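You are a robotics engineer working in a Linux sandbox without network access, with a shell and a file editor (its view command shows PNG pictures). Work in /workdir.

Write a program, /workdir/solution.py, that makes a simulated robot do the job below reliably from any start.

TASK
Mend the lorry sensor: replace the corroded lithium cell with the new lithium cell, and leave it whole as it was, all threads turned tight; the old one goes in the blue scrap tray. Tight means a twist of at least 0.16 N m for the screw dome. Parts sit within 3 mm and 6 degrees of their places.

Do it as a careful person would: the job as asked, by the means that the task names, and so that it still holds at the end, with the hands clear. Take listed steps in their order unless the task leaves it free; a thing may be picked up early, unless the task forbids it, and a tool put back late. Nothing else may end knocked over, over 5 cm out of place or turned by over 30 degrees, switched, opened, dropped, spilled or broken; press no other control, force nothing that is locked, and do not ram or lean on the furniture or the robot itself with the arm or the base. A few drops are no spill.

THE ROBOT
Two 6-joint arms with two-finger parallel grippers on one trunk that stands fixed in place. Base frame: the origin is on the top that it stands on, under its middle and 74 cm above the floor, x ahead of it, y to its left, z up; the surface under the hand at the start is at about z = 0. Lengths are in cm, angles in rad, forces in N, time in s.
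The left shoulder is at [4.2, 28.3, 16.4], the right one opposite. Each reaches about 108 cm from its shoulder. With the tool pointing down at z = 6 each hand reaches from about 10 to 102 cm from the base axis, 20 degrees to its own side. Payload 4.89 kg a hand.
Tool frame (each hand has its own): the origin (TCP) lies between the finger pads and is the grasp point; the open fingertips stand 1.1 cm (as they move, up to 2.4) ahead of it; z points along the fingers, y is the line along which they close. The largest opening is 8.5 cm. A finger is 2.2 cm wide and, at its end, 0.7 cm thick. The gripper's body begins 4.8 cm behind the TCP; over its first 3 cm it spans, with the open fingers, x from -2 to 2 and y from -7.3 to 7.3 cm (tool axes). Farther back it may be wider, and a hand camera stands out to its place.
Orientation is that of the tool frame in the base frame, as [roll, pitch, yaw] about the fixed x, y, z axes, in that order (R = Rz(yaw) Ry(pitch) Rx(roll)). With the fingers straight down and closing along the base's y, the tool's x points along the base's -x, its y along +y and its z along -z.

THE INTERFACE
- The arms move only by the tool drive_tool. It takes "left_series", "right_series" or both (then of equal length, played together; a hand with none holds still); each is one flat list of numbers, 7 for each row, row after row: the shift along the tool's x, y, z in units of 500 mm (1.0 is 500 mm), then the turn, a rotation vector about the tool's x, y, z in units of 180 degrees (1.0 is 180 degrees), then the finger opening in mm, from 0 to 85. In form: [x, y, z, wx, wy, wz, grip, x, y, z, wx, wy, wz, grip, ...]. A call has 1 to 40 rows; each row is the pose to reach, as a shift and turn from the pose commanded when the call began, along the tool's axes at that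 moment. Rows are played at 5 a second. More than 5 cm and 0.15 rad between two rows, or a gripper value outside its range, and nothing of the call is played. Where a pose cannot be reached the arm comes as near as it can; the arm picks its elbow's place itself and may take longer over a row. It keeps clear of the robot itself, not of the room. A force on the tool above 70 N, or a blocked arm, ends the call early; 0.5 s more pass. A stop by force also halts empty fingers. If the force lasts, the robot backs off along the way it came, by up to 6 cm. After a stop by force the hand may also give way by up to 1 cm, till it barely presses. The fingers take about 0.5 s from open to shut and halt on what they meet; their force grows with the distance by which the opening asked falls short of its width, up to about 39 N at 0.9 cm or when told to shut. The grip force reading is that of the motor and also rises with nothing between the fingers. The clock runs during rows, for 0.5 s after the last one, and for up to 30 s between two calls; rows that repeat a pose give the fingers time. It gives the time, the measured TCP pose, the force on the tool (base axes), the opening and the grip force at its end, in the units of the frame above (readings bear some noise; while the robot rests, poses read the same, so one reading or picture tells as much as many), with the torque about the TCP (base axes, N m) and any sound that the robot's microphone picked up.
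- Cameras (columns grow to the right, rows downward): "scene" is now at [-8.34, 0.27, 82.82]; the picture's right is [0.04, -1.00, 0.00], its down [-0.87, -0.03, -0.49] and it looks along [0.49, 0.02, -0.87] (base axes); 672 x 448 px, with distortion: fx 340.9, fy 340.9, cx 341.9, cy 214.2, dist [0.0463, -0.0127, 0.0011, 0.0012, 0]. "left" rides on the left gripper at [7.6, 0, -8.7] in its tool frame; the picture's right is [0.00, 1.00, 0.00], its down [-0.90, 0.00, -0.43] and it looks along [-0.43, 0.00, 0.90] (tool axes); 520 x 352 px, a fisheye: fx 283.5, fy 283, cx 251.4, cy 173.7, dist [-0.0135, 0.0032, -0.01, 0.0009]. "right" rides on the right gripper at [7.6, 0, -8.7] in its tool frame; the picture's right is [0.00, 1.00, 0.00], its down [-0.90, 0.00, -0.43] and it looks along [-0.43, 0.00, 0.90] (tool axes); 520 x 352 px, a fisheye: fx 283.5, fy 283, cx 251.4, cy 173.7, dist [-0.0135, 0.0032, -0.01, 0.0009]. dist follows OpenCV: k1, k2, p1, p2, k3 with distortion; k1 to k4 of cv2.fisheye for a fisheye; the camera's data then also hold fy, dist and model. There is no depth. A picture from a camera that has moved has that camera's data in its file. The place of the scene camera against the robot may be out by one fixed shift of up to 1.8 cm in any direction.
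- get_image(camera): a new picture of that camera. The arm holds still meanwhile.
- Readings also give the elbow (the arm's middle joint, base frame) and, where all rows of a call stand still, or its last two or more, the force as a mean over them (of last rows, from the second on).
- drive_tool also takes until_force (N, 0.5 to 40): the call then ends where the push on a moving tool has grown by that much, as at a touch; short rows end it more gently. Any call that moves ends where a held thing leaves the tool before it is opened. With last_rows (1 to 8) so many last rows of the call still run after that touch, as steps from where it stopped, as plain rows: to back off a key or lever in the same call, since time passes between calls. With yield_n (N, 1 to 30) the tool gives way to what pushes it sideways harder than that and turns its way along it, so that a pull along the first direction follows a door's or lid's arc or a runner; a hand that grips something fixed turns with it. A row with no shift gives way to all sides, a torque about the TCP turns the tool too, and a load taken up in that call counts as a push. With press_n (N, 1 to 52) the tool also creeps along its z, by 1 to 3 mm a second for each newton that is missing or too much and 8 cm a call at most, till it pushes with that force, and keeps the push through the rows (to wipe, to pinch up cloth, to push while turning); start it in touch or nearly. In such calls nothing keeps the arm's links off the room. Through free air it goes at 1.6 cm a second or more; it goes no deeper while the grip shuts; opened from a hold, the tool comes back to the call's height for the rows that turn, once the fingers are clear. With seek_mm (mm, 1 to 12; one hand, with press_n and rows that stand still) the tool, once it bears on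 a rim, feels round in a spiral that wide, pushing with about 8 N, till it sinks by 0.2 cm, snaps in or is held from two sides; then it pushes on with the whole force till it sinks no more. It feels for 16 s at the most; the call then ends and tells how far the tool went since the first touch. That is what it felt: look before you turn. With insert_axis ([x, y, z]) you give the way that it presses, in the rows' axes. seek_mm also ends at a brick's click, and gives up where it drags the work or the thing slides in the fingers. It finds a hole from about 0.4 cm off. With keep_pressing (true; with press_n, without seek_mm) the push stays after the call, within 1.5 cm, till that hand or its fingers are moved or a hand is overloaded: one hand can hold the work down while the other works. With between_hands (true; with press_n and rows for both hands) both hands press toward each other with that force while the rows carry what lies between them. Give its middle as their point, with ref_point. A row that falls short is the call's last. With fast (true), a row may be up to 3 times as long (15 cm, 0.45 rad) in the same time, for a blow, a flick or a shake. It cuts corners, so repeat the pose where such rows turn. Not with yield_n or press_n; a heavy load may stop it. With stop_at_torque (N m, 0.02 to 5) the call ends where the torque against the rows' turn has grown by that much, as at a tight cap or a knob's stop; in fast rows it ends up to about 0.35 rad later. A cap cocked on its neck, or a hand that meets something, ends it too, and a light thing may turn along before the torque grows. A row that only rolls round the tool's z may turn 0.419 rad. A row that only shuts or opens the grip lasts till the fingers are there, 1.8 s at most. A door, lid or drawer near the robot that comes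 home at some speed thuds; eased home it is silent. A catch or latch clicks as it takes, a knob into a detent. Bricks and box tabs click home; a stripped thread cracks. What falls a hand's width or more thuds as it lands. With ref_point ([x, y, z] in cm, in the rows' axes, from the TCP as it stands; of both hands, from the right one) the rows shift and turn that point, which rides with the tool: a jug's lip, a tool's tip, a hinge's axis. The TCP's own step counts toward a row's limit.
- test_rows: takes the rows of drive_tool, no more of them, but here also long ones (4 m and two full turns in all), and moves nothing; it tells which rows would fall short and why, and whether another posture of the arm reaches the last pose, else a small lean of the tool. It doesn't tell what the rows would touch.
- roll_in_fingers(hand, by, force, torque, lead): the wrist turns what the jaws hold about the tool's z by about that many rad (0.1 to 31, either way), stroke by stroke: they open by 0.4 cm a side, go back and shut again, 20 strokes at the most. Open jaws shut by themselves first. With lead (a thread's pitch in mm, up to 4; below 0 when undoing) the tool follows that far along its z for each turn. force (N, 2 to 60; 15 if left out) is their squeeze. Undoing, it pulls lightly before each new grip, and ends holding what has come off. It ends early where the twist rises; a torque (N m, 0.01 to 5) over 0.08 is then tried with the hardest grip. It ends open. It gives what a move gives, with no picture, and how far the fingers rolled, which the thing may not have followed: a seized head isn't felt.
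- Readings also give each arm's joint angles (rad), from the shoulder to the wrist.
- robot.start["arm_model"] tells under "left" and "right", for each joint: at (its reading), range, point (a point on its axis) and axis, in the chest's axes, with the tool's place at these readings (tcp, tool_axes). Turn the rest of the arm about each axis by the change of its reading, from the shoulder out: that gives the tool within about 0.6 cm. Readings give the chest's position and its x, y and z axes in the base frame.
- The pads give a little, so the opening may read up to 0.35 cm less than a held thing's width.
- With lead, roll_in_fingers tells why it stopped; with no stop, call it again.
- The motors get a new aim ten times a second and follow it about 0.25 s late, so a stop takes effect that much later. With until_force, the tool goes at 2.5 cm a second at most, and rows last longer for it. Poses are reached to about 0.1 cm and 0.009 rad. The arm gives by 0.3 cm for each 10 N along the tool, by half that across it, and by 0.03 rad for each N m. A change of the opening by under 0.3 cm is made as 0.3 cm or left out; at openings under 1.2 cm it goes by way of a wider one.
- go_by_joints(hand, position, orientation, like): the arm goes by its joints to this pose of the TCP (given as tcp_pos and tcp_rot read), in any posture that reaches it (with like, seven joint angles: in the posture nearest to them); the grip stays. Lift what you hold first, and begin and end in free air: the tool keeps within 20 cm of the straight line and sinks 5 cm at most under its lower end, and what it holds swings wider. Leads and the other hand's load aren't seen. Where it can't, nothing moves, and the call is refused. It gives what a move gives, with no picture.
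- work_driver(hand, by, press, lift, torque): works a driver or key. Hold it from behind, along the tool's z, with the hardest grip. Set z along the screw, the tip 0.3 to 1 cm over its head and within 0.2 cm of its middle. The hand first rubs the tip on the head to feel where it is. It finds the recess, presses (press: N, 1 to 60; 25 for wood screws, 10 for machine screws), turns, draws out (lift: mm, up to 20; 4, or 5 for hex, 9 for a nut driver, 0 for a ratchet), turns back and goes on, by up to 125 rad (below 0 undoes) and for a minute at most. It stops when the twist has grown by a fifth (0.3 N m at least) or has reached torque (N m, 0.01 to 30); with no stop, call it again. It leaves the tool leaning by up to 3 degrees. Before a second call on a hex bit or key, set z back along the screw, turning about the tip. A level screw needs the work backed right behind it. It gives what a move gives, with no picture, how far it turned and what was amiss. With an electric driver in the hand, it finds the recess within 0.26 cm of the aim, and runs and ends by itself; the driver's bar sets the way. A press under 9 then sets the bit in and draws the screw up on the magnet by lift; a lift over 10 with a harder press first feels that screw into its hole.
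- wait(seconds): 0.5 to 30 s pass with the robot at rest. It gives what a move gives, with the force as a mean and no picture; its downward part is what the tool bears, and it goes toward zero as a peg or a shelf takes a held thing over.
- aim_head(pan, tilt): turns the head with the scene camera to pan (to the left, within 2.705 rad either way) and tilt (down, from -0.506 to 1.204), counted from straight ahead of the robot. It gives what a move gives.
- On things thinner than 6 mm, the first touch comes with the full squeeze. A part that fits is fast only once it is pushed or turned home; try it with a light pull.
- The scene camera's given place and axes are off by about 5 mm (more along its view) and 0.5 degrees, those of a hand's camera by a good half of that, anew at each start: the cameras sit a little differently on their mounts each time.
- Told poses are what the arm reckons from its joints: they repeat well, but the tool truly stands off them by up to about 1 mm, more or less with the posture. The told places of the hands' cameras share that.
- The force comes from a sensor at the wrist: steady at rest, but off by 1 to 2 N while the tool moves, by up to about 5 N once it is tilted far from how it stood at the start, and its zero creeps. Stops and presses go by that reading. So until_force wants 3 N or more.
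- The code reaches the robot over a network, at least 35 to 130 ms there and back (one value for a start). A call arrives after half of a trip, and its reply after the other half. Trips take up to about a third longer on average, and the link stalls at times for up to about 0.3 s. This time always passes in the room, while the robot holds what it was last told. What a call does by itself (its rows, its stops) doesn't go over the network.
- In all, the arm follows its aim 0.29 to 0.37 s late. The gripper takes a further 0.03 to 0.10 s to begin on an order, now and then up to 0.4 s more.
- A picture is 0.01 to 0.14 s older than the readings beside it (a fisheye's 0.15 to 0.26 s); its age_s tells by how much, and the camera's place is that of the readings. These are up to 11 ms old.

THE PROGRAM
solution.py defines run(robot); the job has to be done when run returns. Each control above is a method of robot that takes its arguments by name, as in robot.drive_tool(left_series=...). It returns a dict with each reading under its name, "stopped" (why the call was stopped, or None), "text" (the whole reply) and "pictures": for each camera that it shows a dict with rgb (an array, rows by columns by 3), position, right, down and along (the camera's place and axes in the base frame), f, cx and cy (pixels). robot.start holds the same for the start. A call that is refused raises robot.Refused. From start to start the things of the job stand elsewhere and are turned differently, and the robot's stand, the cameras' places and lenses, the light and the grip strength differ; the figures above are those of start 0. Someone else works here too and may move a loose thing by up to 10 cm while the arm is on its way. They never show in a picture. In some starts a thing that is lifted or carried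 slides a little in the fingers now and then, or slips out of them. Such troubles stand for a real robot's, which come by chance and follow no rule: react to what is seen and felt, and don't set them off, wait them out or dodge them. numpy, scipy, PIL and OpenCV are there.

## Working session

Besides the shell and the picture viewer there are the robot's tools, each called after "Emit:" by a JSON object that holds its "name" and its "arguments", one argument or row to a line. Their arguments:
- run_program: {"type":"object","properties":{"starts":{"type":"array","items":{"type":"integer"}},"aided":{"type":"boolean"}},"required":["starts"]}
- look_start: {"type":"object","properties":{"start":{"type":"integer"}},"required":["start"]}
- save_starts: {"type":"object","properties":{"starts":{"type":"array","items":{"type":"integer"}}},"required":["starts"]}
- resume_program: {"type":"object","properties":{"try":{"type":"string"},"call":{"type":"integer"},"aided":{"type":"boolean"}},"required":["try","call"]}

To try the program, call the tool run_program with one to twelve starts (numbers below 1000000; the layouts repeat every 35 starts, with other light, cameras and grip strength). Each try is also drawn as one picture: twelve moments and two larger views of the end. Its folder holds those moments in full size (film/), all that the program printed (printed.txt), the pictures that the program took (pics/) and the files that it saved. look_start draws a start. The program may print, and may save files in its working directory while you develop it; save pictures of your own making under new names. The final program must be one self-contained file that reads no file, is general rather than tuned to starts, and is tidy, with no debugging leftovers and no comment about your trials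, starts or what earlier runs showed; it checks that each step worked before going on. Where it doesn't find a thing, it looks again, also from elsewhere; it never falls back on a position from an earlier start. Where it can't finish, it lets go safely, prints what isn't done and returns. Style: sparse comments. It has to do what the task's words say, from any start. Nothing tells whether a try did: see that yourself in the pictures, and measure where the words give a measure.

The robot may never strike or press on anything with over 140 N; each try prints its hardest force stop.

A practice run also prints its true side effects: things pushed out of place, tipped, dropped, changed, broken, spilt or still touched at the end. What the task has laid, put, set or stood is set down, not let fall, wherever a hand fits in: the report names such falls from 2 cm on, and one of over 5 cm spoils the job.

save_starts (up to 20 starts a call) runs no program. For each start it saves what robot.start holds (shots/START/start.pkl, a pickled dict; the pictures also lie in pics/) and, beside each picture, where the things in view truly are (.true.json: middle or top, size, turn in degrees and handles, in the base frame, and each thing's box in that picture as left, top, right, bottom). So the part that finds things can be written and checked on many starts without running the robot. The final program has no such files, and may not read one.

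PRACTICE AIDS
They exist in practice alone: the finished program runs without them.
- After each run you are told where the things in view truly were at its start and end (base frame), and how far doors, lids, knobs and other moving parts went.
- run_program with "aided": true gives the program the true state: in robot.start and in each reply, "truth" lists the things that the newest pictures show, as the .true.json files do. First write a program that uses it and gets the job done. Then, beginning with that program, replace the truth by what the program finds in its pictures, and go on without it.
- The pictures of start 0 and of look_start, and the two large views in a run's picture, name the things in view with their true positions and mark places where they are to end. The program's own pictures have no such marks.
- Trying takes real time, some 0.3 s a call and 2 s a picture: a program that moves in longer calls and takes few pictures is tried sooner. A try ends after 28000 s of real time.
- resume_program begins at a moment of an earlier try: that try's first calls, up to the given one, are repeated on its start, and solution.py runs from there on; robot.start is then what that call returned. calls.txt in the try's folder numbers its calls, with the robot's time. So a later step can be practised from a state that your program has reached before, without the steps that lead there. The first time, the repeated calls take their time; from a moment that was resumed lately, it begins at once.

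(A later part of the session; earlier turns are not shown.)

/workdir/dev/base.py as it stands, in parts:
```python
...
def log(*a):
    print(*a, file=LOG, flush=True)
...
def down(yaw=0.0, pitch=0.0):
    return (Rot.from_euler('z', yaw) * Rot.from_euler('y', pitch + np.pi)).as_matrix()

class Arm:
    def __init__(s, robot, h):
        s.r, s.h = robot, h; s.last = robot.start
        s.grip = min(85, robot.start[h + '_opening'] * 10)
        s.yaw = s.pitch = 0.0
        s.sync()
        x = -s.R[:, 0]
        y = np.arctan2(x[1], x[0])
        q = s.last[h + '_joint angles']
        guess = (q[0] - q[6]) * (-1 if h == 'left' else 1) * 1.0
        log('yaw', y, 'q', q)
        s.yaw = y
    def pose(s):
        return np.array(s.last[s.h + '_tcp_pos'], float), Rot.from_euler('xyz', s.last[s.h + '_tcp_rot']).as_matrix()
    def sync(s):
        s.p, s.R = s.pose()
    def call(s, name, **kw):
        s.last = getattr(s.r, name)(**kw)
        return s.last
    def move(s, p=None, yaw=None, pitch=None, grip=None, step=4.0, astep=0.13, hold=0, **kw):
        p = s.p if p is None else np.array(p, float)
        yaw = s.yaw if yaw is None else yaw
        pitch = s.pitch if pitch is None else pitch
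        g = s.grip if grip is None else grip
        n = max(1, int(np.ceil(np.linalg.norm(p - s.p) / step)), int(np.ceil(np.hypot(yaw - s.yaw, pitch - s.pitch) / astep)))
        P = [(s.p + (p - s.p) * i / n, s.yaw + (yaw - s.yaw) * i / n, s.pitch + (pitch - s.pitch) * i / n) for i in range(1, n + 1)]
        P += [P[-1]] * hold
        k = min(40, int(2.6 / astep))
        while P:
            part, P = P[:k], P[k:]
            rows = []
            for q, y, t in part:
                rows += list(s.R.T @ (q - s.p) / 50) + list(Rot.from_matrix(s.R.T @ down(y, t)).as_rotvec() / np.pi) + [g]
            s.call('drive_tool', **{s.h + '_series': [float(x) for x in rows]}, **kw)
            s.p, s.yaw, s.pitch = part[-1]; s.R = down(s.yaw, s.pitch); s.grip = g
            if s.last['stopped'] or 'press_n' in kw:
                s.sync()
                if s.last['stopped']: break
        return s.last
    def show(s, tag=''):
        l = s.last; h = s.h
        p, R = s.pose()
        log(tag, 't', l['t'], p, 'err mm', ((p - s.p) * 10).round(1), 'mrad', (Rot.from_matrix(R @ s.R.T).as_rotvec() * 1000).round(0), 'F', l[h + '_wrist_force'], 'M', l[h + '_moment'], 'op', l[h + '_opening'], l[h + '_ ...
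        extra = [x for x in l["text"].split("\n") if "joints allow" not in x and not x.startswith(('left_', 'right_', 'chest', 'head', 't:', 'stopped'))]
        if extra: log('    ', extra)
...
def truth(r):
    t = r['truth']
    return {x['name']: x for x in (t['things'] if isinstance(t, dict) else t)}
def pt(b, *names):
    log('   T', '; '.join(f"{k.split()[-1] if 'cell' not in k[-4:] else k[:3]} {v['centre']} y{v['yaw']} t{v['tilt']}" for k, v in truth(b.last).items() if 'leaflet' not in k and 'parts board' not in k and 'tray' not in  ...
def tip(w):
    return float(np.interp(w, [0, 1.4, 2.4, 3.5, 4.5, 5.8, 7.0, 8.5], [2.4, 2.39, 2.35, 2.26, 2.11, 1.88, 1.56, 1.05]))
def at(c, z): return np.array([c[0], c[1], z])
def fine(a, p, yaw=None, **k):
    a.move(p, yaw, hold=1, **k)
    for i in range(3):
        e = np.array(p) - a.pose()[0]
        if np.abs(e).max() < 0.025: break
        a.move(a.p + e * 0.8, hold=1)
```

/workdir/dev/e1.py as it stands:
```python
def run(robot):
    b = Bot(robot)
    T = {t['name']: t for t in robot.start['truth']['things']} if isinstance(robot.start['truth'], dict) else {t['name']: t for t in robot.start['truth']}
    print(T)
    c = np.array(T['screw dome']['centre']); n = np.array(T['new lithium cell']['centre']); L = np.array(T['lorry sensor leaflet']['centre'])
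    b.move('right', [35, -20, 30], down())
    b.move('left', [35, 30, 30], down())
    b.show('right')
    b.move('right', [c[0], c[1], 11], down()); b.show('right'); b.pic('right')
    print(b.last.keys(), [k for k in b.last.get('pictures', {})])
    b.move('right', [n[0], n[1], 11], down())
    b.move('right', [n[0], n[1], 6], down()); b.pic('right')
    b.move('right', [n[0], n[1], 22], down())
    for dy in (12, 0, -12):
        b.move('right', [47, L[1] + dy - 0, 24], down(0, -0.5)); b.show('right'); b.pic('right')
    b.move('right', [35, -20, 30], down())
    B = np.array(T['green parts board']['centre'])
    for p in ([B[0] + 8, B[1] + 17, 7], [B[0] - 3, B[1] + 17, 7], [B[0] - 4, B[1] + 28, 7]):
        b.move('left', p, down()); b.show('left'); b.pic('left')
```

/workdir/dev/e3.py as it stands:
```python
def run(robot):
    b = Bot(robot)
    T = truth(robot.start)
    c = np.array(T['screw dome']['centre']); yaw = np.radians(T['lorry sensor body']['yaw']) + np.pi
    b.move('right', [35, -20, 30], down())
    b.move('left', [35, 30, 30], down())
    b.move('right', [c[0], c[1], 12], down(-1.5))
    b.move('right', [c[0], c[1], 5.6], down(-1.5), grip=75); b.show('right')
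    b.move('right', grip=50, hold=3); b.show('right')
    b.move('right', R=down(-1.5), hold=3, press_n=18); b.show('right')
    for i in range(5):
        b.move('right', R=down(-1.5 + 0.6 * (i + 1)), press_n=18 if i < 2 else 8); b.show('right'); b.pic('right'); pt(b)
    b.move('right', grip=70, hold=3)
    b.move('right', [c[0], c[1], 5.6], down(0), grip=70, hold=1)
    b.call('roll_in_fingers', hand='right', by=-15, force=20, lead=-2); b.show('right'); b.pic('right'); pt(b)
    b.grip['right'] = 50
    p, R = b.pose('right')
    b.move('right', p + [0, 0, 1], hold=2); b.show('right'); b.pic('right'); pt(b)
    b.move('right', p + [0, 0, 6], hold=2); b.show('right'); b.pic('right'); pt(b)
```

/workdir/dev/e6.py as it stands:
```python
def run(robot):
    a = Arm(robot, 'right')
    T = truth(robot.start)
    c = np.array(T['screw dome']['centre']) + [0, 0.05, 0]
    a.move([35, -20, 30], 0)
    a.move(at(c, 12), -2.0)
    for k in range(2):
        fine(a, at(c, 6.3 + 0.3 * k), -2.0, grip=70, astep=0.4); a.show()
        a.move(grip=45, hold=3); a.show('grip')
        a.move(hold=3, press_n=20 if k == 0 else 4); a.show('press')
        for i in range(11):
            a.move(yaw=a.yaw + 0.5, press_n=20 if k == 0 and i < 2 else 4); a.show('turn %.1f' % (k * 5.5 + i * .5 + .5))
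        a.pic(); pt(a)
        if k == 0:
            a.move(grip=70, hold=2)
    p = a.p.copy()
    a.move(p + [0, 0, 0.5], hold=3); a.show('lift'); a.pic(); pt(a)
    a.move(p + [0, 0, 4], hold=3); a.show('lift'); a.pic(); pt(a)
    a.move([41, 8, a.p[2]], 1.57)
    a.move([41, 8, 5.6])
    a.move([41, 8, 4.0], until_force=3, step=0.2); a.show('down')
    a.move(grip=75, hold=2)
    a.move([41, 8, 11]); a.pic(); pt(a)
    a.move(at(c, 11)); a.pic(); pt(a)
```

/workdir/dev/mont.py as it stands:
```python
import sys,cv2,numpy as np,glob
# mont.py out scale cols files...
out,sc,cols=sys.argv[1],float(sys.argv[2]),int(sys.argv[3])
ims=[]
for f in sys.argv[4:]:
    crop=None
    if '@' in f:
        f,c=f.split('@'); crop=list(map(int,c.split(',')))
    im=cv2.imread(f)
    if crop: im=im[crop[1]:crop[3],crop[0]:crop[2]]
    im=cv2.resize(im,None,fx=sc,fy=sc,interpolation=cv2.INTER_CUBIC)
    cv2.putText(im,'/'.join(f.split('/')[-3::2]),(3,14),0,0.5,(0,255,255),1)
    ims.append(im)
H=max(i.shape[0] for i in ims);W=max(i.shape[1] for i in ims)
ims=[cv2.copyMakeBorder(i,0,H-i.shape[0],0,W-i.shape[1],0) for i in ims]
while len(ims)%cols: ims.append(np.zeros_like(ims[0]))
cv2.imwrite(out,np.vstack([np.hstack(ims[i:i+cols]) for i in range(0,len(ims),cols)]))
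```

```bash
cd /workdir; D=$(ls -d runs/* | tail -1); cat $D/log.txt | sed 's/err mm.*mrad[^F]*//' | cut -c1-230; tail -1 $D/calls.txt; ls $D/pics | grep png | xargs
```

```text
yaw 1.5685926535897934 q [0.799, 0.058, 0.0, 2.161, 2.222, 1.573, -0.771]
disc t 89.8 [26.87 -1.34  7.38] F [-0.1, -0.3, 0.2] M [0.08, -0.05, 0.02] op 3.19 0.1 
grip t 91.8 [26.92 -1.32  7.38] F [0.0, -0.3, 0.8] M [0.07, -0.02, 0.01] op 1.99 31.0 
   T body [26.9, -1.3, 3.2] y-99.0 t0; new [37.9, -7.0, 2.3] y-90.0 t0; clamp [26.9, -1.3, 4.3] y-99.0 t0; board [26.9, -1.2, 5.2] y-99.0 t0; dome [40.9, 8.0, 3.2] y55.0 t0
lift 0.2 t 93.4 [26.9  -1.31  7.54] F [0.1, -0.1, -0.1] M [0.05, -0.01, 0.0] op 1.99 30.9 
lift 0.5 t 94.8 [26.92 -1.32  7.83] F [0.1, 0.2, -0.2] M [0.0, -0.01, 0.01] op 1.99 30.4 
lift 0.9 t 96.4 [26.89 -1.33  8.22] F [-0.1, -0.2, -0.3] M [0.08, -0.02, 0.01] op 1.99 31.0 
lift 1.4 t 98.0 [26.9  -1.35  8.76] F [-0.4, 0.3, -0.4] M [-0.01, -0.05, 0.01] op 1.99 30.6 
lift 2.5 t 100.1 [26.9  -1.35  9.85] F [-0.2, -0.2, -0.8] M [0.02, -0.04, 0.01] op 1.99 30.9 
   T body [26.9, -1.3, 3.2] y-99.0 t0; new [37.9, -7.0, 2.3] y-90.0 t0; clamp [26.9, -1.3, 4.3] y-99.0 t0; board [26.8, -1.3, 7.7] y-99.0 t0; dome [40.9, 8.0, 3.2] y55.0 t0; cor [26.9, -1.3, 3.5] y-99.0 t0
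down t 105.2 [37.98  0.04  3.84] F [0.0, 0.0, 0.7] M [0.01, -0.04, 0.02] op 1.99 30.8 stopped in row 7 (right hand): the force on the tool changed by as much as was asked; the commanded pose now lies on the row's line, as far alon
   T body [26.9, -1.3, 3.2] y-99.0 t0; new [37.9, -7.0, 2.3] y-90.0 t0; clamp [26.9, -1.3, 4.3] y-99.0 t0; board [37.9, 0.1, 1.6] y-99.0 t0; dome [40.9, 8.0, 3.2] y55.0 t0; cor [26.9, -1.3, 3.5] y-99.0 t0
clamp t 114.2 [26.87 -1.34  6.44] F [-0.3, -0.1, 1.1] M [0.04, -0.03, 0.0] op 2.8 0.1 
grip t 116.2 [26.88 -1.34  6.44] F [-0.2, -0.1, 1.0] M [0.04, -0.03, 0.01] op 1.4 19.6 
   T body [26.9, -1.3, 3.2] y-99.0 t0; new [37.9, -7.0, 2.3] y-90.0 t0; clamp [26.8, -1.2, 4.3] y-99.0 t0; board [37.9, 0.1, 1.6] y-99.0 t0; dome [40.9, 8.0, 3.2] y55.0 t0; cor [26.9, -1.3, 3.5] y-99.0 t0
lift 0.2 t 117.8 [26.87 -1.34  6.63] F [-0.2, -0.1, 0.6] M [0.04, -0.04, -0.01] op 1.4 20.4 
lift 0.5 t 119.2 [26.85 -1.36  6.96] F [-0.2, 0.0, 0.0] M [0.04, -0.04, -0.01] op 1.4 20.5 
lift 0.9 t 120.8 [26.85 -1.36  7.3 ] F [-0.2, 0.1, -0.4] M [0.02, -0.05, -0.01] op 1.4 19.9 
lift 1.4 t 122.4 [26.85 -1.37  7.86] F [0.0, -0.1, -0.1] M [0.03, 0.0, -0.01] op 1.4 20.1 
lift 2.5 t 124.5 [26.85 -1.35  8.93] F [0.1, 0.2, -0.2] M [-0.01, 0.01, 0.0] op 1.4 19.7 
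   T body [26.9, -1.3, 3.2] y-99.0 t0; new [37.9, -7.0, 2.3] y-90.0 t0; clamp [26.8, -1.3, 6.7] y-99.0 t0; board [37.9, 0.1, 1.6] y-99.0 t0; dome [40.9, 8.0, 3.2] y55.0 t0; cor [26.9, -1.3, 3.5] y-99.0 t0
down t 130.2 [31.88  7.91  3.65] F [0.1, 0.2, 1.2] M [-0.01, 0.01, 0.0] op 1.4 19.8 stopped in row 10 (right hand): the force on the tool changed by as much as was asked; the commanded pose now lies on the row's line, as far along
   T body [26.9, -1.3, 3.2] y-99.0 t0; new [37.9, -7.0, 2.3] y-90.0 t0; clamp [31.8, 8.0, 1.5] y-99.0 t0; board [37.9, 0.1, 1.6] y-99.0 t0; dome [40.9, 8.0, 3.2] y55.0 t0; cor [26.9, -1.3, 3.5] y-99.0 t0
cell t 141.9 [26.85 -1.39  5.78] F [0.2, 0.0, 0.5] M [0.04, 0.05, -0.01] op 3.81 0.1 
grip t 143.8 [26.85 -1.39  5.79] F [-0.1, 0.0, 1.1] M [0.05, 0.01, -0.01] op 2.44 18.8 
   T body [26.8, -1.3, 3.2] y-99.0 t0; new [37.9, -7.0, 2.3] y-90.0 t0; board [37.9, 0.1, 1.6] y-99.0 t0; dome [40.9, 8.0, 3.2] y55.0 t0; cor [26.8, -1.3, 3.5] y-99.0 t0
lift 0.2 t 145.4 [26.85 -1.39  6.01] F [0.2, 0.3, 0.1] M [0.0, 0.03, -0.01] op 2.44 19.3 
lift 0.5 t 146.8 [26.85 -1.41  6.29] F [0.1, 0.2, -0.1] M [-0.01, 0.05, -0.01] op 2.44 19.3 
lift 0.9 t 148.5 [26.84 -1.4   6.64] F [0.1, 0.0, -0.8] M [0.01, 0.01, 0.0] op 2.44 19.6 
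lift 1.4 t 150.1 [26.85 -1.4   7.19] F [0.0, -0.2, -0.3] M [0.07, 0.01, 0.0] op 2.44 19.5 
lift 2.5 t 152.1 [26.85 -1.4   8.31] F [0.0, 0.1, -0.6] M [0.02, 0.03, 0.0] op 2.44 19.6 
   T body [26.8, -1.3, 3.2] y-99.0 t0; new [37.9, -7.0, 2.3] y-90.0 t0; board [37.9, 0.1, 1.6] y-99.0 t0; dome [40.9, 8.0, 3.2] y55.0 t0; cor [26.8, -1.3, 6.0] y-99.0 t0
down t 157.4 [26.06  8.06  3.76] F [0.1, -0.2, 1.2] M [0.06, 0.04, 0.02] op 2.44 19.6 stopped in row 8 (right hand): the force on the tool changed by as much as was asked; the commanded pose now lies on the row's line, as far alon
   T body [26.8, -1.3, 3.2] y-99.0 t0; new [37.8, -7.0, 2.3] y-90.0 t0; clamp [31.8, 8.0, 1.5] y-99.0 t0; board [37.9, 0.1, 1.6] y-99.0 t0; dome [40.9, 8.0, 3.2] y55.0 t0; cor [26.0, 8.2, 1.5] y-99.0 t0
137 170.0 s get_image
068_right.png 073_right.png 079_right.png 081_right.png 088_right.png 091_right.png 093_right.png 096_right.png 099_right.png 103_right.png 107_right.png 109_right.png 116_right.png 118_right.png 121_right.png 124_right.png 126_right.png 131_right.png 137_right.png 139_right.png 146_right.png 148_right.png 150_right.png 154_right.png 156_right.png 160_right.png 163_right.png 165_right.png
```

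```bash
cd /workdir; D=runs/010_start0/pics; python3 dev/mont.py /tmp/m.png 2.4 4 $(for i in 068 079 088 096 099 107 116 124 126 137 146 154 160 163 165 156; do echo $D/${i}_right.png@150,130,360,320; done)
```

```text
(no output)
```

View /tmp/m.png

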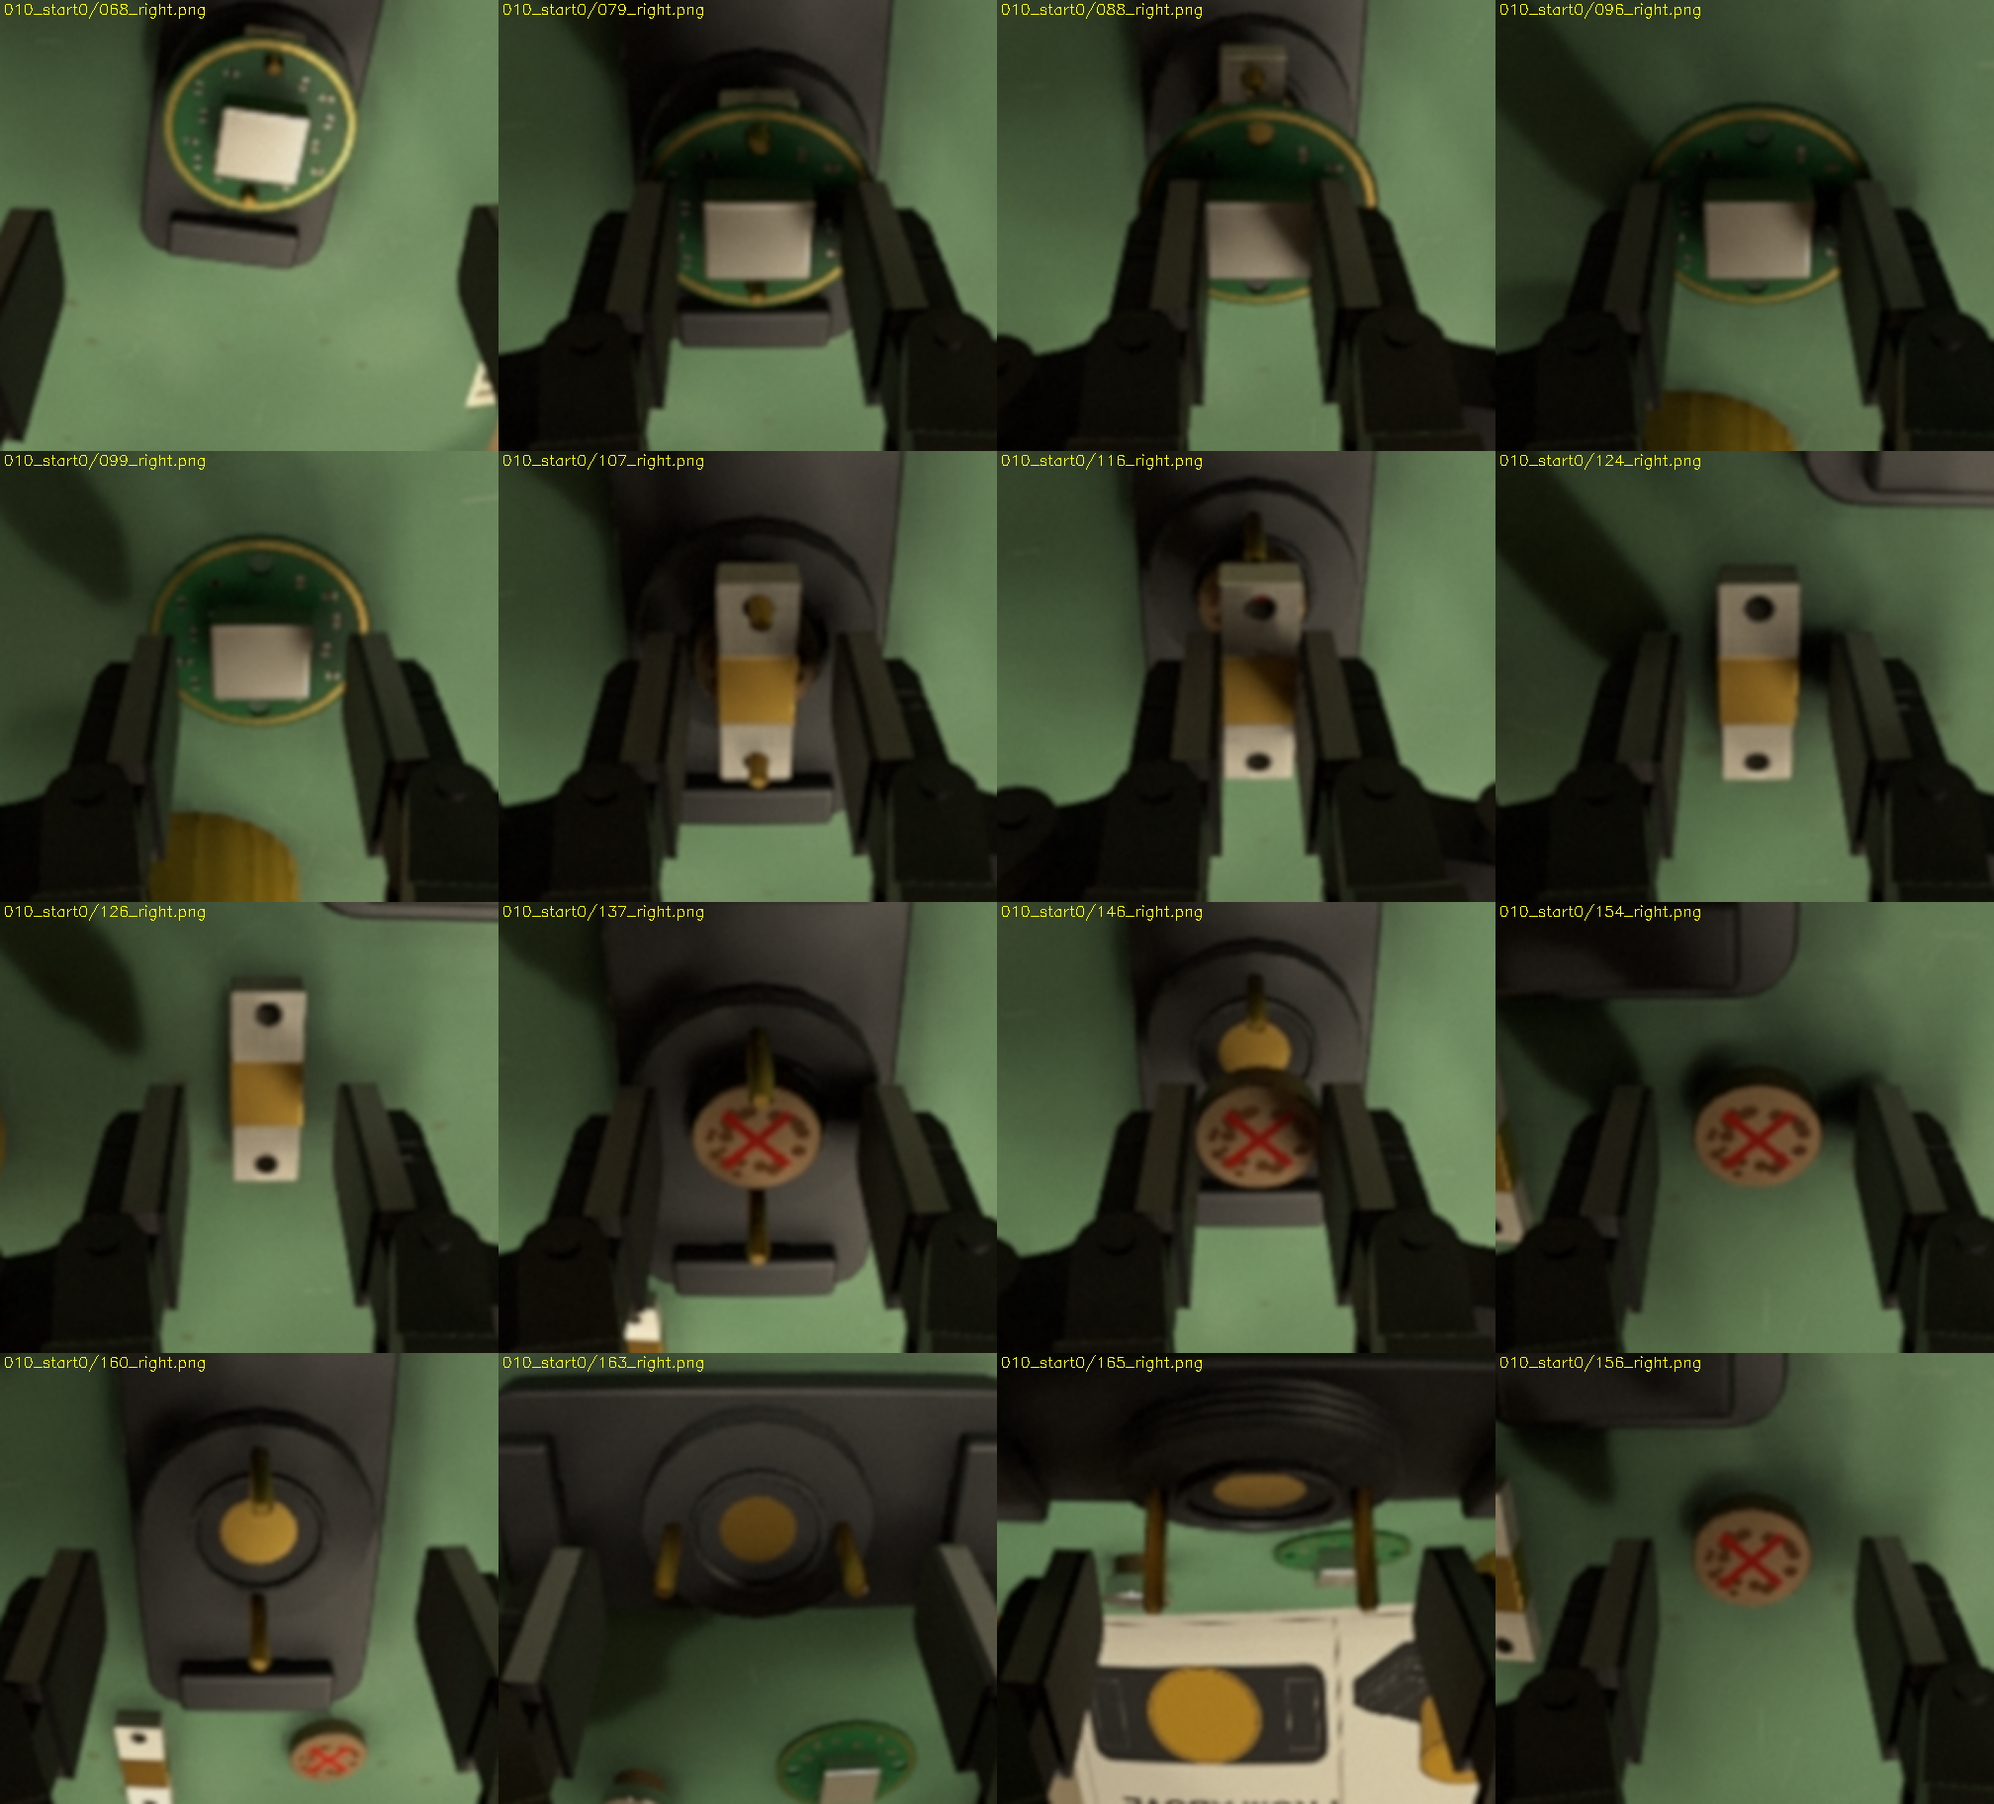

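```bash
cd /workdir; cat > dev/e8.py <<'EOF'
DATA = []
K = {}
def look(a, tag):
    pic = a.pic()
    T = truth(a.last); K.update(T)
    DATA.append(dict(tag=tag, pic=pic, truth=T, pose=a.pose(), op=a.last['right_opening']))
def cen(n): return np.array(K[n]['centre'])
def hyaw(n):
    return (np.radians(K[n]['yaw']) + np.pi) % np.pi
def spot(taken):
    B = cen('green parts board') if 'green parts board' in K else np.array([32, cen('lorry sensor body')[1] + 3, 0])
    b = cen('lorry sensor body'); y = hyaw('lorry sensor body'); u = np.array([np.cos(y), np.sin(y)])
    obs = [(b[:2] + u * k, 3.3) for k in (-3.5, 0, 3.5)] + [(cen('scrap tray')[:2], 6), (cen('new lithium cell')[:2], 1.5)] + [(t, 2.5) for t in taken]
    best = None
    for x in np.arange(20, 44, 1.):
        for yy in np.arange(B[1] - 30, B[1] + 11, 1.):
            p = np.array([x, yy])
            if min(np.linalg.norm(p - o) - r for o, r in obs) > 5.5:
                d = np.linalg.norm(p - b[:2])
                if best is None or d < best[0]: best = (d, p)
    taken.append(best[1]); return best[1]
def pick(a, name, w, z, Y=None, fixed=False):
    for i in range(3):
        c = cen(name); y = hyaw(name) if Y is None else Y
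        a.move(at(a.p, max(a.p[2], 9.5)))
        a.move(at(c, 9.5), y, grip=w * 10 + 14, hold=1, astep=0.14); look(a, 'hover ' + name)
        if np.linalg.norm(cen(name)[:2] - c[:2]) < 0.5: break
        log('MOVED', name, c, cen(name))
    c = cen(name); y = hyaw(name) if Y is None else Y
    a.move(at(c, z + tip(w) + 1.8), y, hold=1); look(a, 'near ' + name)
    fine(a, at(c, z + tip(w)), y); look(a, 'around ' + name)
    a.move(grip=0, hold=3); a.show('grip ' + name); look(a, 'grip ' + name); pt(a, name)
    p = a.pose()[0]
    a.move(at(a.p, a.p[2] + 1), step=0.4)
    a.move(at(a.p, 8.6 if w < 5 else 10.4), hold=1); look(a, 'lifted ' + name); a.show('lifted'); pt(a, name)
    return p
def put(a, name, w, c, z, y, exact=False):
    a.move(at(c, a.p[2]), y, hold=1); look(a, 'carried ' + name); a.show('carried'); pt(a, name)
    if exact:
        fine(a, at(c, a.p[2] - 0.5)); look(a, 'above ' + name)
    else:
        a.move(at(c, z + 0.6))
    a.move(at(a.p, z - 0.4), until_force=3, step=0.12); a.show('down ' + name + ' want %.2f' % z); look(a, 'down ' + name)
    if w > 5 and exact: return
    a.move(grip=w * 10 + 14, hold=2)
    a.move(at(a.p, a.p[2] + 1.8), hold=1); look(a, 'left ' + name); pt(a, name, 'body')
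    a.move(at(a.p, 9.5), hold=1); look(a, 'left2 ' + name)
def run(robot):
    try: job(robot)
    finally: pickle.dump(DATA, open('data.pkl', 'wb'))
def job(robot):
    K.update(truth(robot.start)); D, BD, DI, CL, OL, NW = 'screw dome', 'lorry sensor body', 'round radio board', 'cell clamp', 'corroded lithium cell', 'new lithium cell'
    l = Arm(robot, 'left'); l.move([36, 42, 32], 0)
    a = Arm(robot, 'right')
    a.move([32, cen(D)[1] - 6, 28], 0, hold=1); look(a, 'over')
    for i in range(3):
        c = cen(D)
        a.move(at(c, 16), 0, hold=1); look(a, 'cal')
        a.move(at(c, 9.5), 1.57, hold=1); look(a, 'cal')
        if np.linalg.norm(cen(D) - c) < 0.3: break
        log('MOVED dome', c, cen(D))
    a.move(at(c, 9.5), 3.14, hold=1); look(a, 'cal')
    a.move(at(c, 16), 3.14, hold=1); look(a, 'cal')
    a.move(at(c, 9.5), 0, hold=1, astep=0.14); look(a, 'cal')
    a.move(at(c, 9.5), -1.57, hold=1); look(a, 'cal')
    c = cen(D)
    for k in range(2):
        fine(a, at(c, 6.2 + 0.22 * k), -2.0, grip=70, astep=0.4)
        a.move(grip=0, hold=3); a.show('grip')
        a.move(hold=3, press_n=22 if k == 0 else 10)
        if k == 0: a.move(yaw=-1.0, press_n=22); a.show('broke')
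        a.move(yaw=3.4, press_n=10); a.show('turned'); look(a, 'turned'); pt(a, D, 'body')
        if k == 0: a.move(grip=70, hold=2)
    zd = a.pose()[0][2]
    a.move(at(a.p, 10.4), hold=1); look(a, 'lifted ' + D)
    taken = []
    put(a, D, 5.8, spot(taken), 5.0, 1.57)
    a.move(at(cen(BD), 9.5), hyaw(BD), grip=40, hold=1); look(a, 'body')
    pd = pick(a, DI, 2.0, 5.0); Y = a.yaw; put(a, DI, 2.0, spot(taken), 3.8, Y)
    pc = pick(a, CL, 1.4, 4.05); put(a, CL, 1.4, spot(taken), 3.65, Y)
    po = pick(a, OL, 2.45, 3.45, Y)
    a.move(at(cen('scrap tray'), 8.6), hold=1); look(a, 'tray')
    put(a, OL, 2.45, cen('scrap tray'), 4.2, Y)
    a.move(at(po, 9.5), Y, hold=1); look(a, 'body empty')
    pick(a, NW, 2.45, 2.25, 1.57); put(a, NW, 2.45, po, po[2], Y, True)
    pick(a, CL, 1.4, 1.25); put(a, CL, 1.4, pc, pc[2], Y, True)
    pick(a, DI, 2.0, 1.42); put(a, DI, 2.0, pd, pd[2], Y, True)
    pick(a, D, 5.8, 3.1, 1.57)
    a.move(yaw=3.4); put(a, D, 5.8, po, 6.5, 3.4, True); pt(a, D, 'body')
    for k in range(4):
        a.move(hold=3, press_n=20)
        for i in range(2):
            a.move(yaw=a.yaw - 2.6, press_n=20, stop_at_torque=0.25); a.show('tighten')
            if a.last['stopped']: break
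        look(a, 'tight'); pt(a, D, 'body')
        s = a.last['stopped']
        a.move(grip=70, hold=2)
        if s: break
        fine(a, at(po, 6.3), 3.4, astep=0.4)
        a.move(grip=0, hold=3)
    a.move(at(a.p, 12)); look(a, 'end'); pt(a)
EOF
cat dev/base.py dev/e8.py > solution.py
```

```text
(no output)
```

Emit:
{"name": "run_program", "arguments": {
  "starts": [0],
  "aided": true
}}

```text
start 0: the program crashed; ended at 27 s after 17 calls; force stops 0; side effects: none; picture: runs/011_start0/film.png
truly, at the start (base frame, cm): lorry sensor body middle [26.9, -1.4, 3.2], turned -105.0 degrees; new lithium cell middle [37.9, -7.0, 2.3], turned -90.0 degrees; screw dome middle [26.9, -1.4, 4.4], turned -105.0 degrees; blue scrap tray top [29.8, -18.0, 1.5], turned -90.0 degrees; lorry sensor leaflet middle [59.9, 4.7, 13.3], turned -90.0 degrees; green parts board middle [31.9, 8.0, 1.0], turned -90.0 degrees; scrap tray middle [29.8, -18.0, 2.3], turned -90.0 degrees
truly, at the end (base frame, cm): lorry sensor body middle [26.9, -1.4, 3.2], turned -105.0 degrees; new lithium cell middle [37.9, -7.0, 2.3], turned -90.0 degrees; screw dome middle [26.9, -1.4, 4.4], turned -105.0 degrees; blue scrap tray top [29.8, -18.0, 1.5], turned -90.0 degrees; green parts board middle [31.9, 8.0, 1.0], turned -90.0 degrees; scrap tray middle [29.8, -18.0, 2.3], turned -90.0 degrees; lorry sensor leaflet middle [59.9, 4.7, 13.3], turned -90.0 degrees
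Traceback (most recent call last):
  File "solution.py", line 122, in run
    try: job(robot)
         ~~~^^^^^^^
  File "solution.py", line 141, in job
    fine(a, at(c, 6.2 + 0.22 * k), -2.0, grip=70, astep=0.4)
    ~~~~^^^^^^^^^^^^^^^^^^^^^^^^^^^^^^^^^^^^^^^^^^^^^^^^^^^^
  File "solution.py", line 69, in fine
    a.move(p, yaw, hold=1, **k)
    ~~~~~~^^^^^^^^^^^^^^^^^^^^^
  File "solution.py", line 44, in move
    s.call('drive_tool', **{s.h + '_series': [float(x) for x in rows]}, **kw)
    ~~~~~~^^^^^^^^^^^^^^^^^^^^^^^^^^^^^^^^^^^^^^^^^^^^^^^^^^^^^^^^^^^^^^^^^^^
  File "solution.py", line 28, in call
    s.last = getattr(s.r, name)(**kw)
             ~~~~~~~~~~~~~~~~~~^^^^^^
Refused: row 1 steps farther than a row can; nothing moved
```

```bash
cd /workdir; D=$(ls -d runs/* | tail -1); cat $D/log.txt | sed 's/err mm.*mrad[^F]*//; s/the force on the tool changed.*/force/' | grep -v "^lifted\|^carried" | cut -c1-190; tail -1 $D/calls.txt; ls -la $D
```

```text
yaw -0.00040734641020666556 q [0.134, 0.155, 0.0, 1.52, 1.676, 1.571, 0.134]
yaw -0.0015926535897931142 q [-0.059, -0.052, 0.0, 1.607, 1.553, 1.569, -0.058]
16 26.9 s get_image
total 4776
drwxr-xr-x  4 agent agent    4096 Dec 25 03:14 .
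drwxr-xr-x 11 agent agent    4096 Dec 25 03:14 ..
-rw-r--r--  1 agent agent     315 Jan  1  1970 calls.txt
-rw-r--r--  1 agent agent 3855632 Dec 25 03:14 data.pkl
drwxr-xr-x  2 agent agent    4096 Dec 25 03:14 film
-rw-r--r--  1 agent agent  990678 Jan  1  1970 film.png
-rw-r--r--  1 agent agent     157 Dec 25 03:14 log.txt
drwxr-xr-x  2 agent agent    4096 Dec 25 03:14 pics
-rw-r--r--  1 agent agent    1157 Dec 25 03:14 printed.txt
-rw-r--r--  1 agent agent    8762 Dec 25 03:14 solution.py
```

```bash
cd /workdir; python3 - <<'EOF'
s=open('dev/base.py').read()
s=s.replace("""        n = max(1, int(np.ceil(np.linalg.norm(p - s.p) / step))""","""        if astep > 0.15 and (np.linalg.norm(p - s.p) > 1e-6 or np.abs(s.R - down(s.yaw, s.pitch)).max() > 1e-6):
            s.move(p, s.yaw, pitch, grip)
        n = max(1, int(np.ceil(np.linalg.norm(p - s.p) / step))""")
s=s.replace("k = min(40, int(2.6 / astep))","k = 40 if abs(yaw - s.yaw) < 2.8 else min(40, int(2.8 / astep))")
open('dev/base.py','w').write(s)
EOF
cat dev/base.py dev/e8.py > solution.py
```

```text
(no output)
```

Emit:
{"name": "run_program", "arguments": {
  "starts": [0],
  "aided": true
}}

```text
start 0: the program crashed; ended at 305 s after 251 calls; force stops 0; side effects: lorry dome is still touched; picture: runs/012_start0/film.png
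truly, at the start (base frame, cm): lorry sensor body middle [26.9, -1.4, 3.2], turned -105.0 degrees; new lithium cell middle [37.9, -7.0, 2.3], turned -90.0 degrees; screw dome middle [26.9, -1.4, 4.4], turned -105.0 degrees; blue scrap tray top [29.8, -18.0, 1.5], turned -90.0 degrees; lorry sensor leaflet middle [59.9, 4.7, 13.3], turned -90.0 degrees; green parts board middle [31.9, 8.0, 1.0], turned -90.0 degrees; scrap tray middle [29.8, -18.0, 2.3], turned -90.0 degrees
truly, at the end (base frame, cm): lorry sensor body middle [26.8, -1.2, 3.2], turned -100.0 degrees; new lithium cell middle [26.8, -1.2, 3.5], turned -100.0 degrees; screw dome middle [26.8, -1.2, 4.4], turned -22.0 degrees; blue scrap tray top [29.8, -17.9, 1.5], turned -90.0 degrees; green parts board middle [31.9, 8.1, 1.0], turned -90.0 degrees; scrap tray middle [29.8, -17.9, 2.3], turned -90.0 degrees; lorry sensor leaflet middle [59.9, 4.7, 13.3], turned -90.0 degrees
Traceback (most recent call last):
  File "solution.py", line 124, in run
    try: job(robot)
         ~~~^^^^^^^
  File "solution.py", line 172, in job
    a.move(grip=70, hold=2)
    ~~~~~~^^^^^^^^^^^^^^^^^
  File "solution.py", line 46, in move
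    s.call('drive_tool', **{s.h + '_series': [float(x) for x in rows]}, **kw)
    ~~~~~~^^^^^^^^^^^^^^^^^^^^^^^^^^^^^^^^^^^^^^^^^^^^^^^^^^^^^^^^^^^^^^^^^^^
  File "solution.py", line 28, in call
    s.last = getattr(s.r, name)(**kw)
             ~~~~~~~~~~~~~~~~~~^^^^^^
Refused: row 1 steps farther than a row can; nothing moved
```

```bash
cd /workdir; D=$(ls -d runs/* | tail -1); cat $D/log.txt | sed 's/err mm.*mrad[^F]*//; s/the force on the tool changed.*/force/' | grep -v "^lifted\|^carried" | cut -c1-190; tail -1 $D/calls.txt
```

```text
yaw -0.00040734641020666556 q [0.134, 0.155, 0.0, 1.52, 1.676, 1.571, 0.134]
yaw -0.0015926535897931142 q [-0.059, -0.052, 0.0, 1.607, 1.553, 1.569, -0.058]
grip t 34.8 [26.88 -1.42  6.27] F [-0.2, -0.9, 3.1] M [0.05, 0.07, 0.01] op 5.71 38.5 
broke t 39.0 [26.91 -1.38  6.3 ] F [-3.8, -0.7, 21.4] M [-0.19, 0.33, -0.03] op 5.71 38.8 
turned t 47.5 [26.93 -1.36  6.46] F [0.5, 1.3, 10.2] M [0.14, 0.28, -0.03] op 5.71 38.6 
   T body [26.9, -1.3, 3.2] y-104.0 t0; dome [26.9, -1.3, 4.5] y-155.0 t0
grip t 61.6 [26.89 -1.42  6.48] F [0.2, 0.2, 0.2] M [-0.03, 0.0, -0.02] op 5.77 38.9 
turned t 73.3 [26.85 -1.38  6.53] F [-2.0, -1.3, 10.4] M [-0.05, 0.0, -0.03] op 5.77 38.5 
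   T body [26.9, -1.3, 3.1] y-104.0 t0; dome [26.9, -1.3, 4.6] y154.0 t0
   T dome [36.9, 0.0, 8.1] y49.0 t0
down screw dome want 5.00 t 82.1 [36.99 -0.08  5.05] F [-0.5, -0.2, 1.1] M [0.09, 0.03, 0.01] op 5.77 38.7 stopped in row 6 (right hand): force
   T body [26.9, -1.4, 3.2] y-104.0 t0; dome [36.9, -0.1, 3.2] y49.0 t0
grip round radio board t 98.8 [26.74 -1.37  7.39] F [0.5, -0.1, 1.1] M [0.03, 0.08, 0.01] op 1.99 38.6 
   T board [26.7, -1.3, 5.2] y-104.0 t1
   T board [26.7, -1.3, 6.3] y-104.0 t1
   T board [19.9, 7.0, 6.3] y-104.0 t1
down round radio board want 3.80 t 106.6 [19.96  7.    3.88] F [-0.3, -0.4, 0.5] M [0.08, -0.04, 0.0] op 1.99 38.5 stopped in row 6 (right hand): force
   T body [26.8, -1.3, 3.2] y-104.0 t0; board [19.9, 7.0, 1.6] y-104.0 t0
grip cell clamp t 122.1 [26.85 -1.33  6.52] F [0.1, -0.5, 0.2] M [0.09, 0.03, 0.01] op 1.4 38.6 
   T clamp [26.8, -1.4, 4.3] y-104.0 t0
   T clamp [26.8, -1.4, 6.3] y-104.0 t0
   T clamp [26.9, 10.9, 6.4] y-104.0 t0
down cell clamp want 3.65 t 130.5 [27.02 10.95  3.71] F [0.2, 0.1, 2.2] M [-0.01, 0.04, 0.02] op 1.4 38.6 stopped in row 8 (right hand): force
   T body [26.8, -1.3, 3.2] y-104.0 t0; clamp [26.9, 10.9, 1.5] y-104.0 t0
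grip corroded lithium cell t 143.8 [26.77 -1.29  5.81] F [-0.3, -0.2, 1.0] M [0.05, -0.04, 0.01] op 2.44 38.4 
   T cor [26.7, -1.3, 3.5] y-104.0 t1
   T cor [26.7, -1.3, 6.3] y-104.0 t1
   T cor [29.7, -18.1, 6.3] y-104.0 t1
down corroded lithium cell want 4.20 t 153.6 [ 29.74 -17.96   4.2 ] F [0.3, -0.2, 0.7] M [0.05, 0.03, 0.0] op 2.44 38.6 stopped in row 8 (right hand): force
   T body [26.8, -1.3, 3.2] y-104.0 t0; cor [29.7, -18.1, 1.9] y-104.0 t0
grip new lithium cell t 171.5 [37.85 -6.95  4.62] F [0.1, 0.1, 0.5] M [-0.01, -0.01, 0.02] op 2.44 38.6 
   T new [37.8, -7.0, 2.3] y-90.0 t0
   T new [37.8, -7.0, 6.3] y-90.0 t0
   T new [26.8, -1.3, 6.3] y-104.0 t0
down new lithium cell want 5.81 t 184.1 [26.78 -1.31  5.79] F [0.1, 0.0, 1.2] M [0.05, -0.02, 0.0] op 2.44 38.3 stopped in row 22 (right hand): force
   T body [26.8, -1.3, 3.2] y-104.0 t0; new [26.7, -1.3, 3.5] y-104.0 t0
grip cell clamp t 199.9 [26.91 10.87  3.63] F [0.0, -0.4, 0.1] M [0.09, -0.01, 0.0] op 1.4 38.6 
   T clamp [26.8, 10.9, 1.6] y-104.0 t1
   T clamp [26.8, 10.9, 6.6] y-104.0 t1
   T clamp [26.8, -1.3, 6.5] y-104.0 t1
down cell clamp want 6.52 t 211.6 [26.84 -1.35  6.34] F [0.0, 0.1, 1.8] M [0.03, -0.04, 0.0] op 1.4 39.1 stopped in row 17 (right hand): force
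   T body [26.8, -1.3, 3.2] y-104.0 t0; clamp [26.8, -1.3, 4.3] y-104.0 t0
grip round radio board t 223.3 [19.9   7.    3.76] F [0.3, 0.0, 1.0] M [0.02, 0.02, 0.03] op 1.99 39.1 
   T board [19.8, 7.0, 1.7] y-105.0 t0
   T board [19.8, 7.1, 6.5] y-105.0 t0
   T board [26.7, -1.3, 6.5] y-105.0 t0
down round radio board want 7.39 t 235.8 [26.74 -1.34  7.28] F [0.2, 0.2, 1.7] M [0.0, -0.01, 0.02] op 1.99 38.7 stopped in row 10 (right hand): force
   T body [26.7, -1.3, 3.2] y-104.0 t0; board [26.7, -1.3, 5.2] y-104.0 t0
grip screw dome t 247.5 [36.92 -0.11  5.  ] F [0.2, 0.4, 0.3] M [-0.04, 0.0, 0.0] op 5.8 38.1 
   T dome [36.9, -0.1, 3.2] y49.0 t0
   T dome [36.9, -0.1, 8.5] y49.0 t0
   T dome [26.8, -1.2, 8.5] y154.0 t0
down screw dome want 6.50 t 268.3 [26.67 -1.31  6.53] F [-0.1, -0.3, 0.9] M [0.07, 0.03, 0.02] op 5.77 38.8 stopped in row 31 (right hand): force
   T body [26.7, -1.3, 3.2] y-104.0 t0; dome [26.7, -1.3, 4.7] y154.0 t0
tighten t 274.9 [26.8  -1.24  6.41] F [-1.1, -2.3, 20.8] M [0.16, 0.16, 0.06] op 5.77 39.0 
tighten t 279.7 [26.78 -1.28  6.31] F [-0.9, -3.6, 18.8] M [-0.11, 0.1, 0.05] op 5.77 38.6 
   T body [26.7, -1.2, 3.2] y-104.0 t0; dome [26.7, -1.2, 4.5] y-144.0 t0
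tighten t 300.7 [26.85 -1.24  6.24] F [-0.3, -0.3, 18.8] M [-0.08, 0.09, 0.05] op 5.8 39.0 
tighten t 304.2 [26.84 -1.27  6.09] F [1.0, -0.5, 0.4] M [0.05, -0.03, -0.02] op 5.8 38.7 stopped in row 14 (right hand): the torque grew by the amount asked; the commanded pose is now the m
   T body [26.8, -1.3, 3.2] y-101.0 t0; dome [26.8, -1.3, 4.4] y-22.0 t0
250 304.3 s get_image
```

```bash
cd /workdir; python3 - <<'EOF'
s=open('dev/base.py').read()
s=s.replace("""        s.p, s.R = s.pose()
""","""        s.p, s.R = s.pose()
        y = np.arctan2(-s.R[0, 1], s.R[1, 1]); q = s.last[s.h + '_joint angles']
        g = q[0] - q[6] if s.h == 'right' else y
        s.yaw = g + (y - g + np.pi) % (2 * np.pi) - np.pi
""")
s=s.replace("        s.yaw = y\n","").replace("        log('yaw', y, 'q', q)\n","")
open('dev/base.py','w').write(s)
EOF
tail -8 runs/012_start0/calls.txt
cat > dev/e9.py <<'EOF'
def run(robot):
    a = Arm(robot, 'right'); a.grip = 0; a.show()
    log(a.yaw)
    a.move(hold=3, press_n=30); a.show('press')
    p = a.p.copy()
    a.move(yaw=a.yaw + 0.6, press_n=30); a.show('undo'); a.pic(); pt(a, 'dome', 'body')
    a.move(p - [0, 0, 0.8], hold=2); a.show('static')
    for i in range(32):
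        a.move(yaw=a.yaw - 0.04, hold=1); a.show('%.2f' % a.yaw)
        if i % 8 == 7: a.pic(); pt(a, 'dome', 'body')
EOF
cat dev/base.py dev/e9.py > solution.py
```

```text
243 290.0 s drive_tool
244 291.2 s drive_tool
245 292.4 s drive_tool
246 294.2 s drive_tool
247 295.9 s drive_tool
248 300.7 s drive_tool
249 304.2 s drive_tool
250 304.3 s get_image
```

Emit:
{"name": "resume_program", "arguments": {
  "try": "runs/012_start0",
  "call": 249,
  "aided": true
}}

```text
start 0: the program ran to its end; ended at 350 s after 40 calls; force stops 0; side effects: lorry dome is still touched; picture: runs/013_start0/film.png
truly, at the start (base frame, cm): lorry sensor body middle [26.9, -1.4, 3.2], turned -105.0 degrees; new lithium cell middle [37.9, -7.0, 2.3], turned -90.0 degrees; screw dome middle [26.9, -1.4, 4.4], turned -105.0 degrees; blue scrap tray top [29.8, -18.0, 1.5], turned -90.0 degrees; lorry sensor leaflet middle [59.9, 4.7, 13.3], turned -90.0 degrees; green parts board middle [31.9, 8.0, 1.0], turned -90.0 degrees; scrap tray middle [29.8, -18.0, 2.3], turned -90.0 degrees
truly, at the end (base frame, cm): lorry sensor body middle [26.9, -1.3, 3.2], turned -128.0 degrees; new lithium cell middle [26.9, -1.3, 3.5], turned -128.0 degrees; screw dome middle [26.9, -1.3, 4.4], turned -51.0 degrees; corroded lithium cell middle [29.7, -18.0, 1.9], turned -104.0 degrees; blue scrap tray top [29.8, -17.9, 1.5], turned -90.0 degrees; green parts board middle [31.9, 8.1, 1.0], turned -90.0 degrees; scrap tray middle [29.8, -17.9, 2.3], turned -90.0 degrees; lorry sensor leaflet middle [59.9, 4.7, 13.3], turned -90.0 degrees
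```

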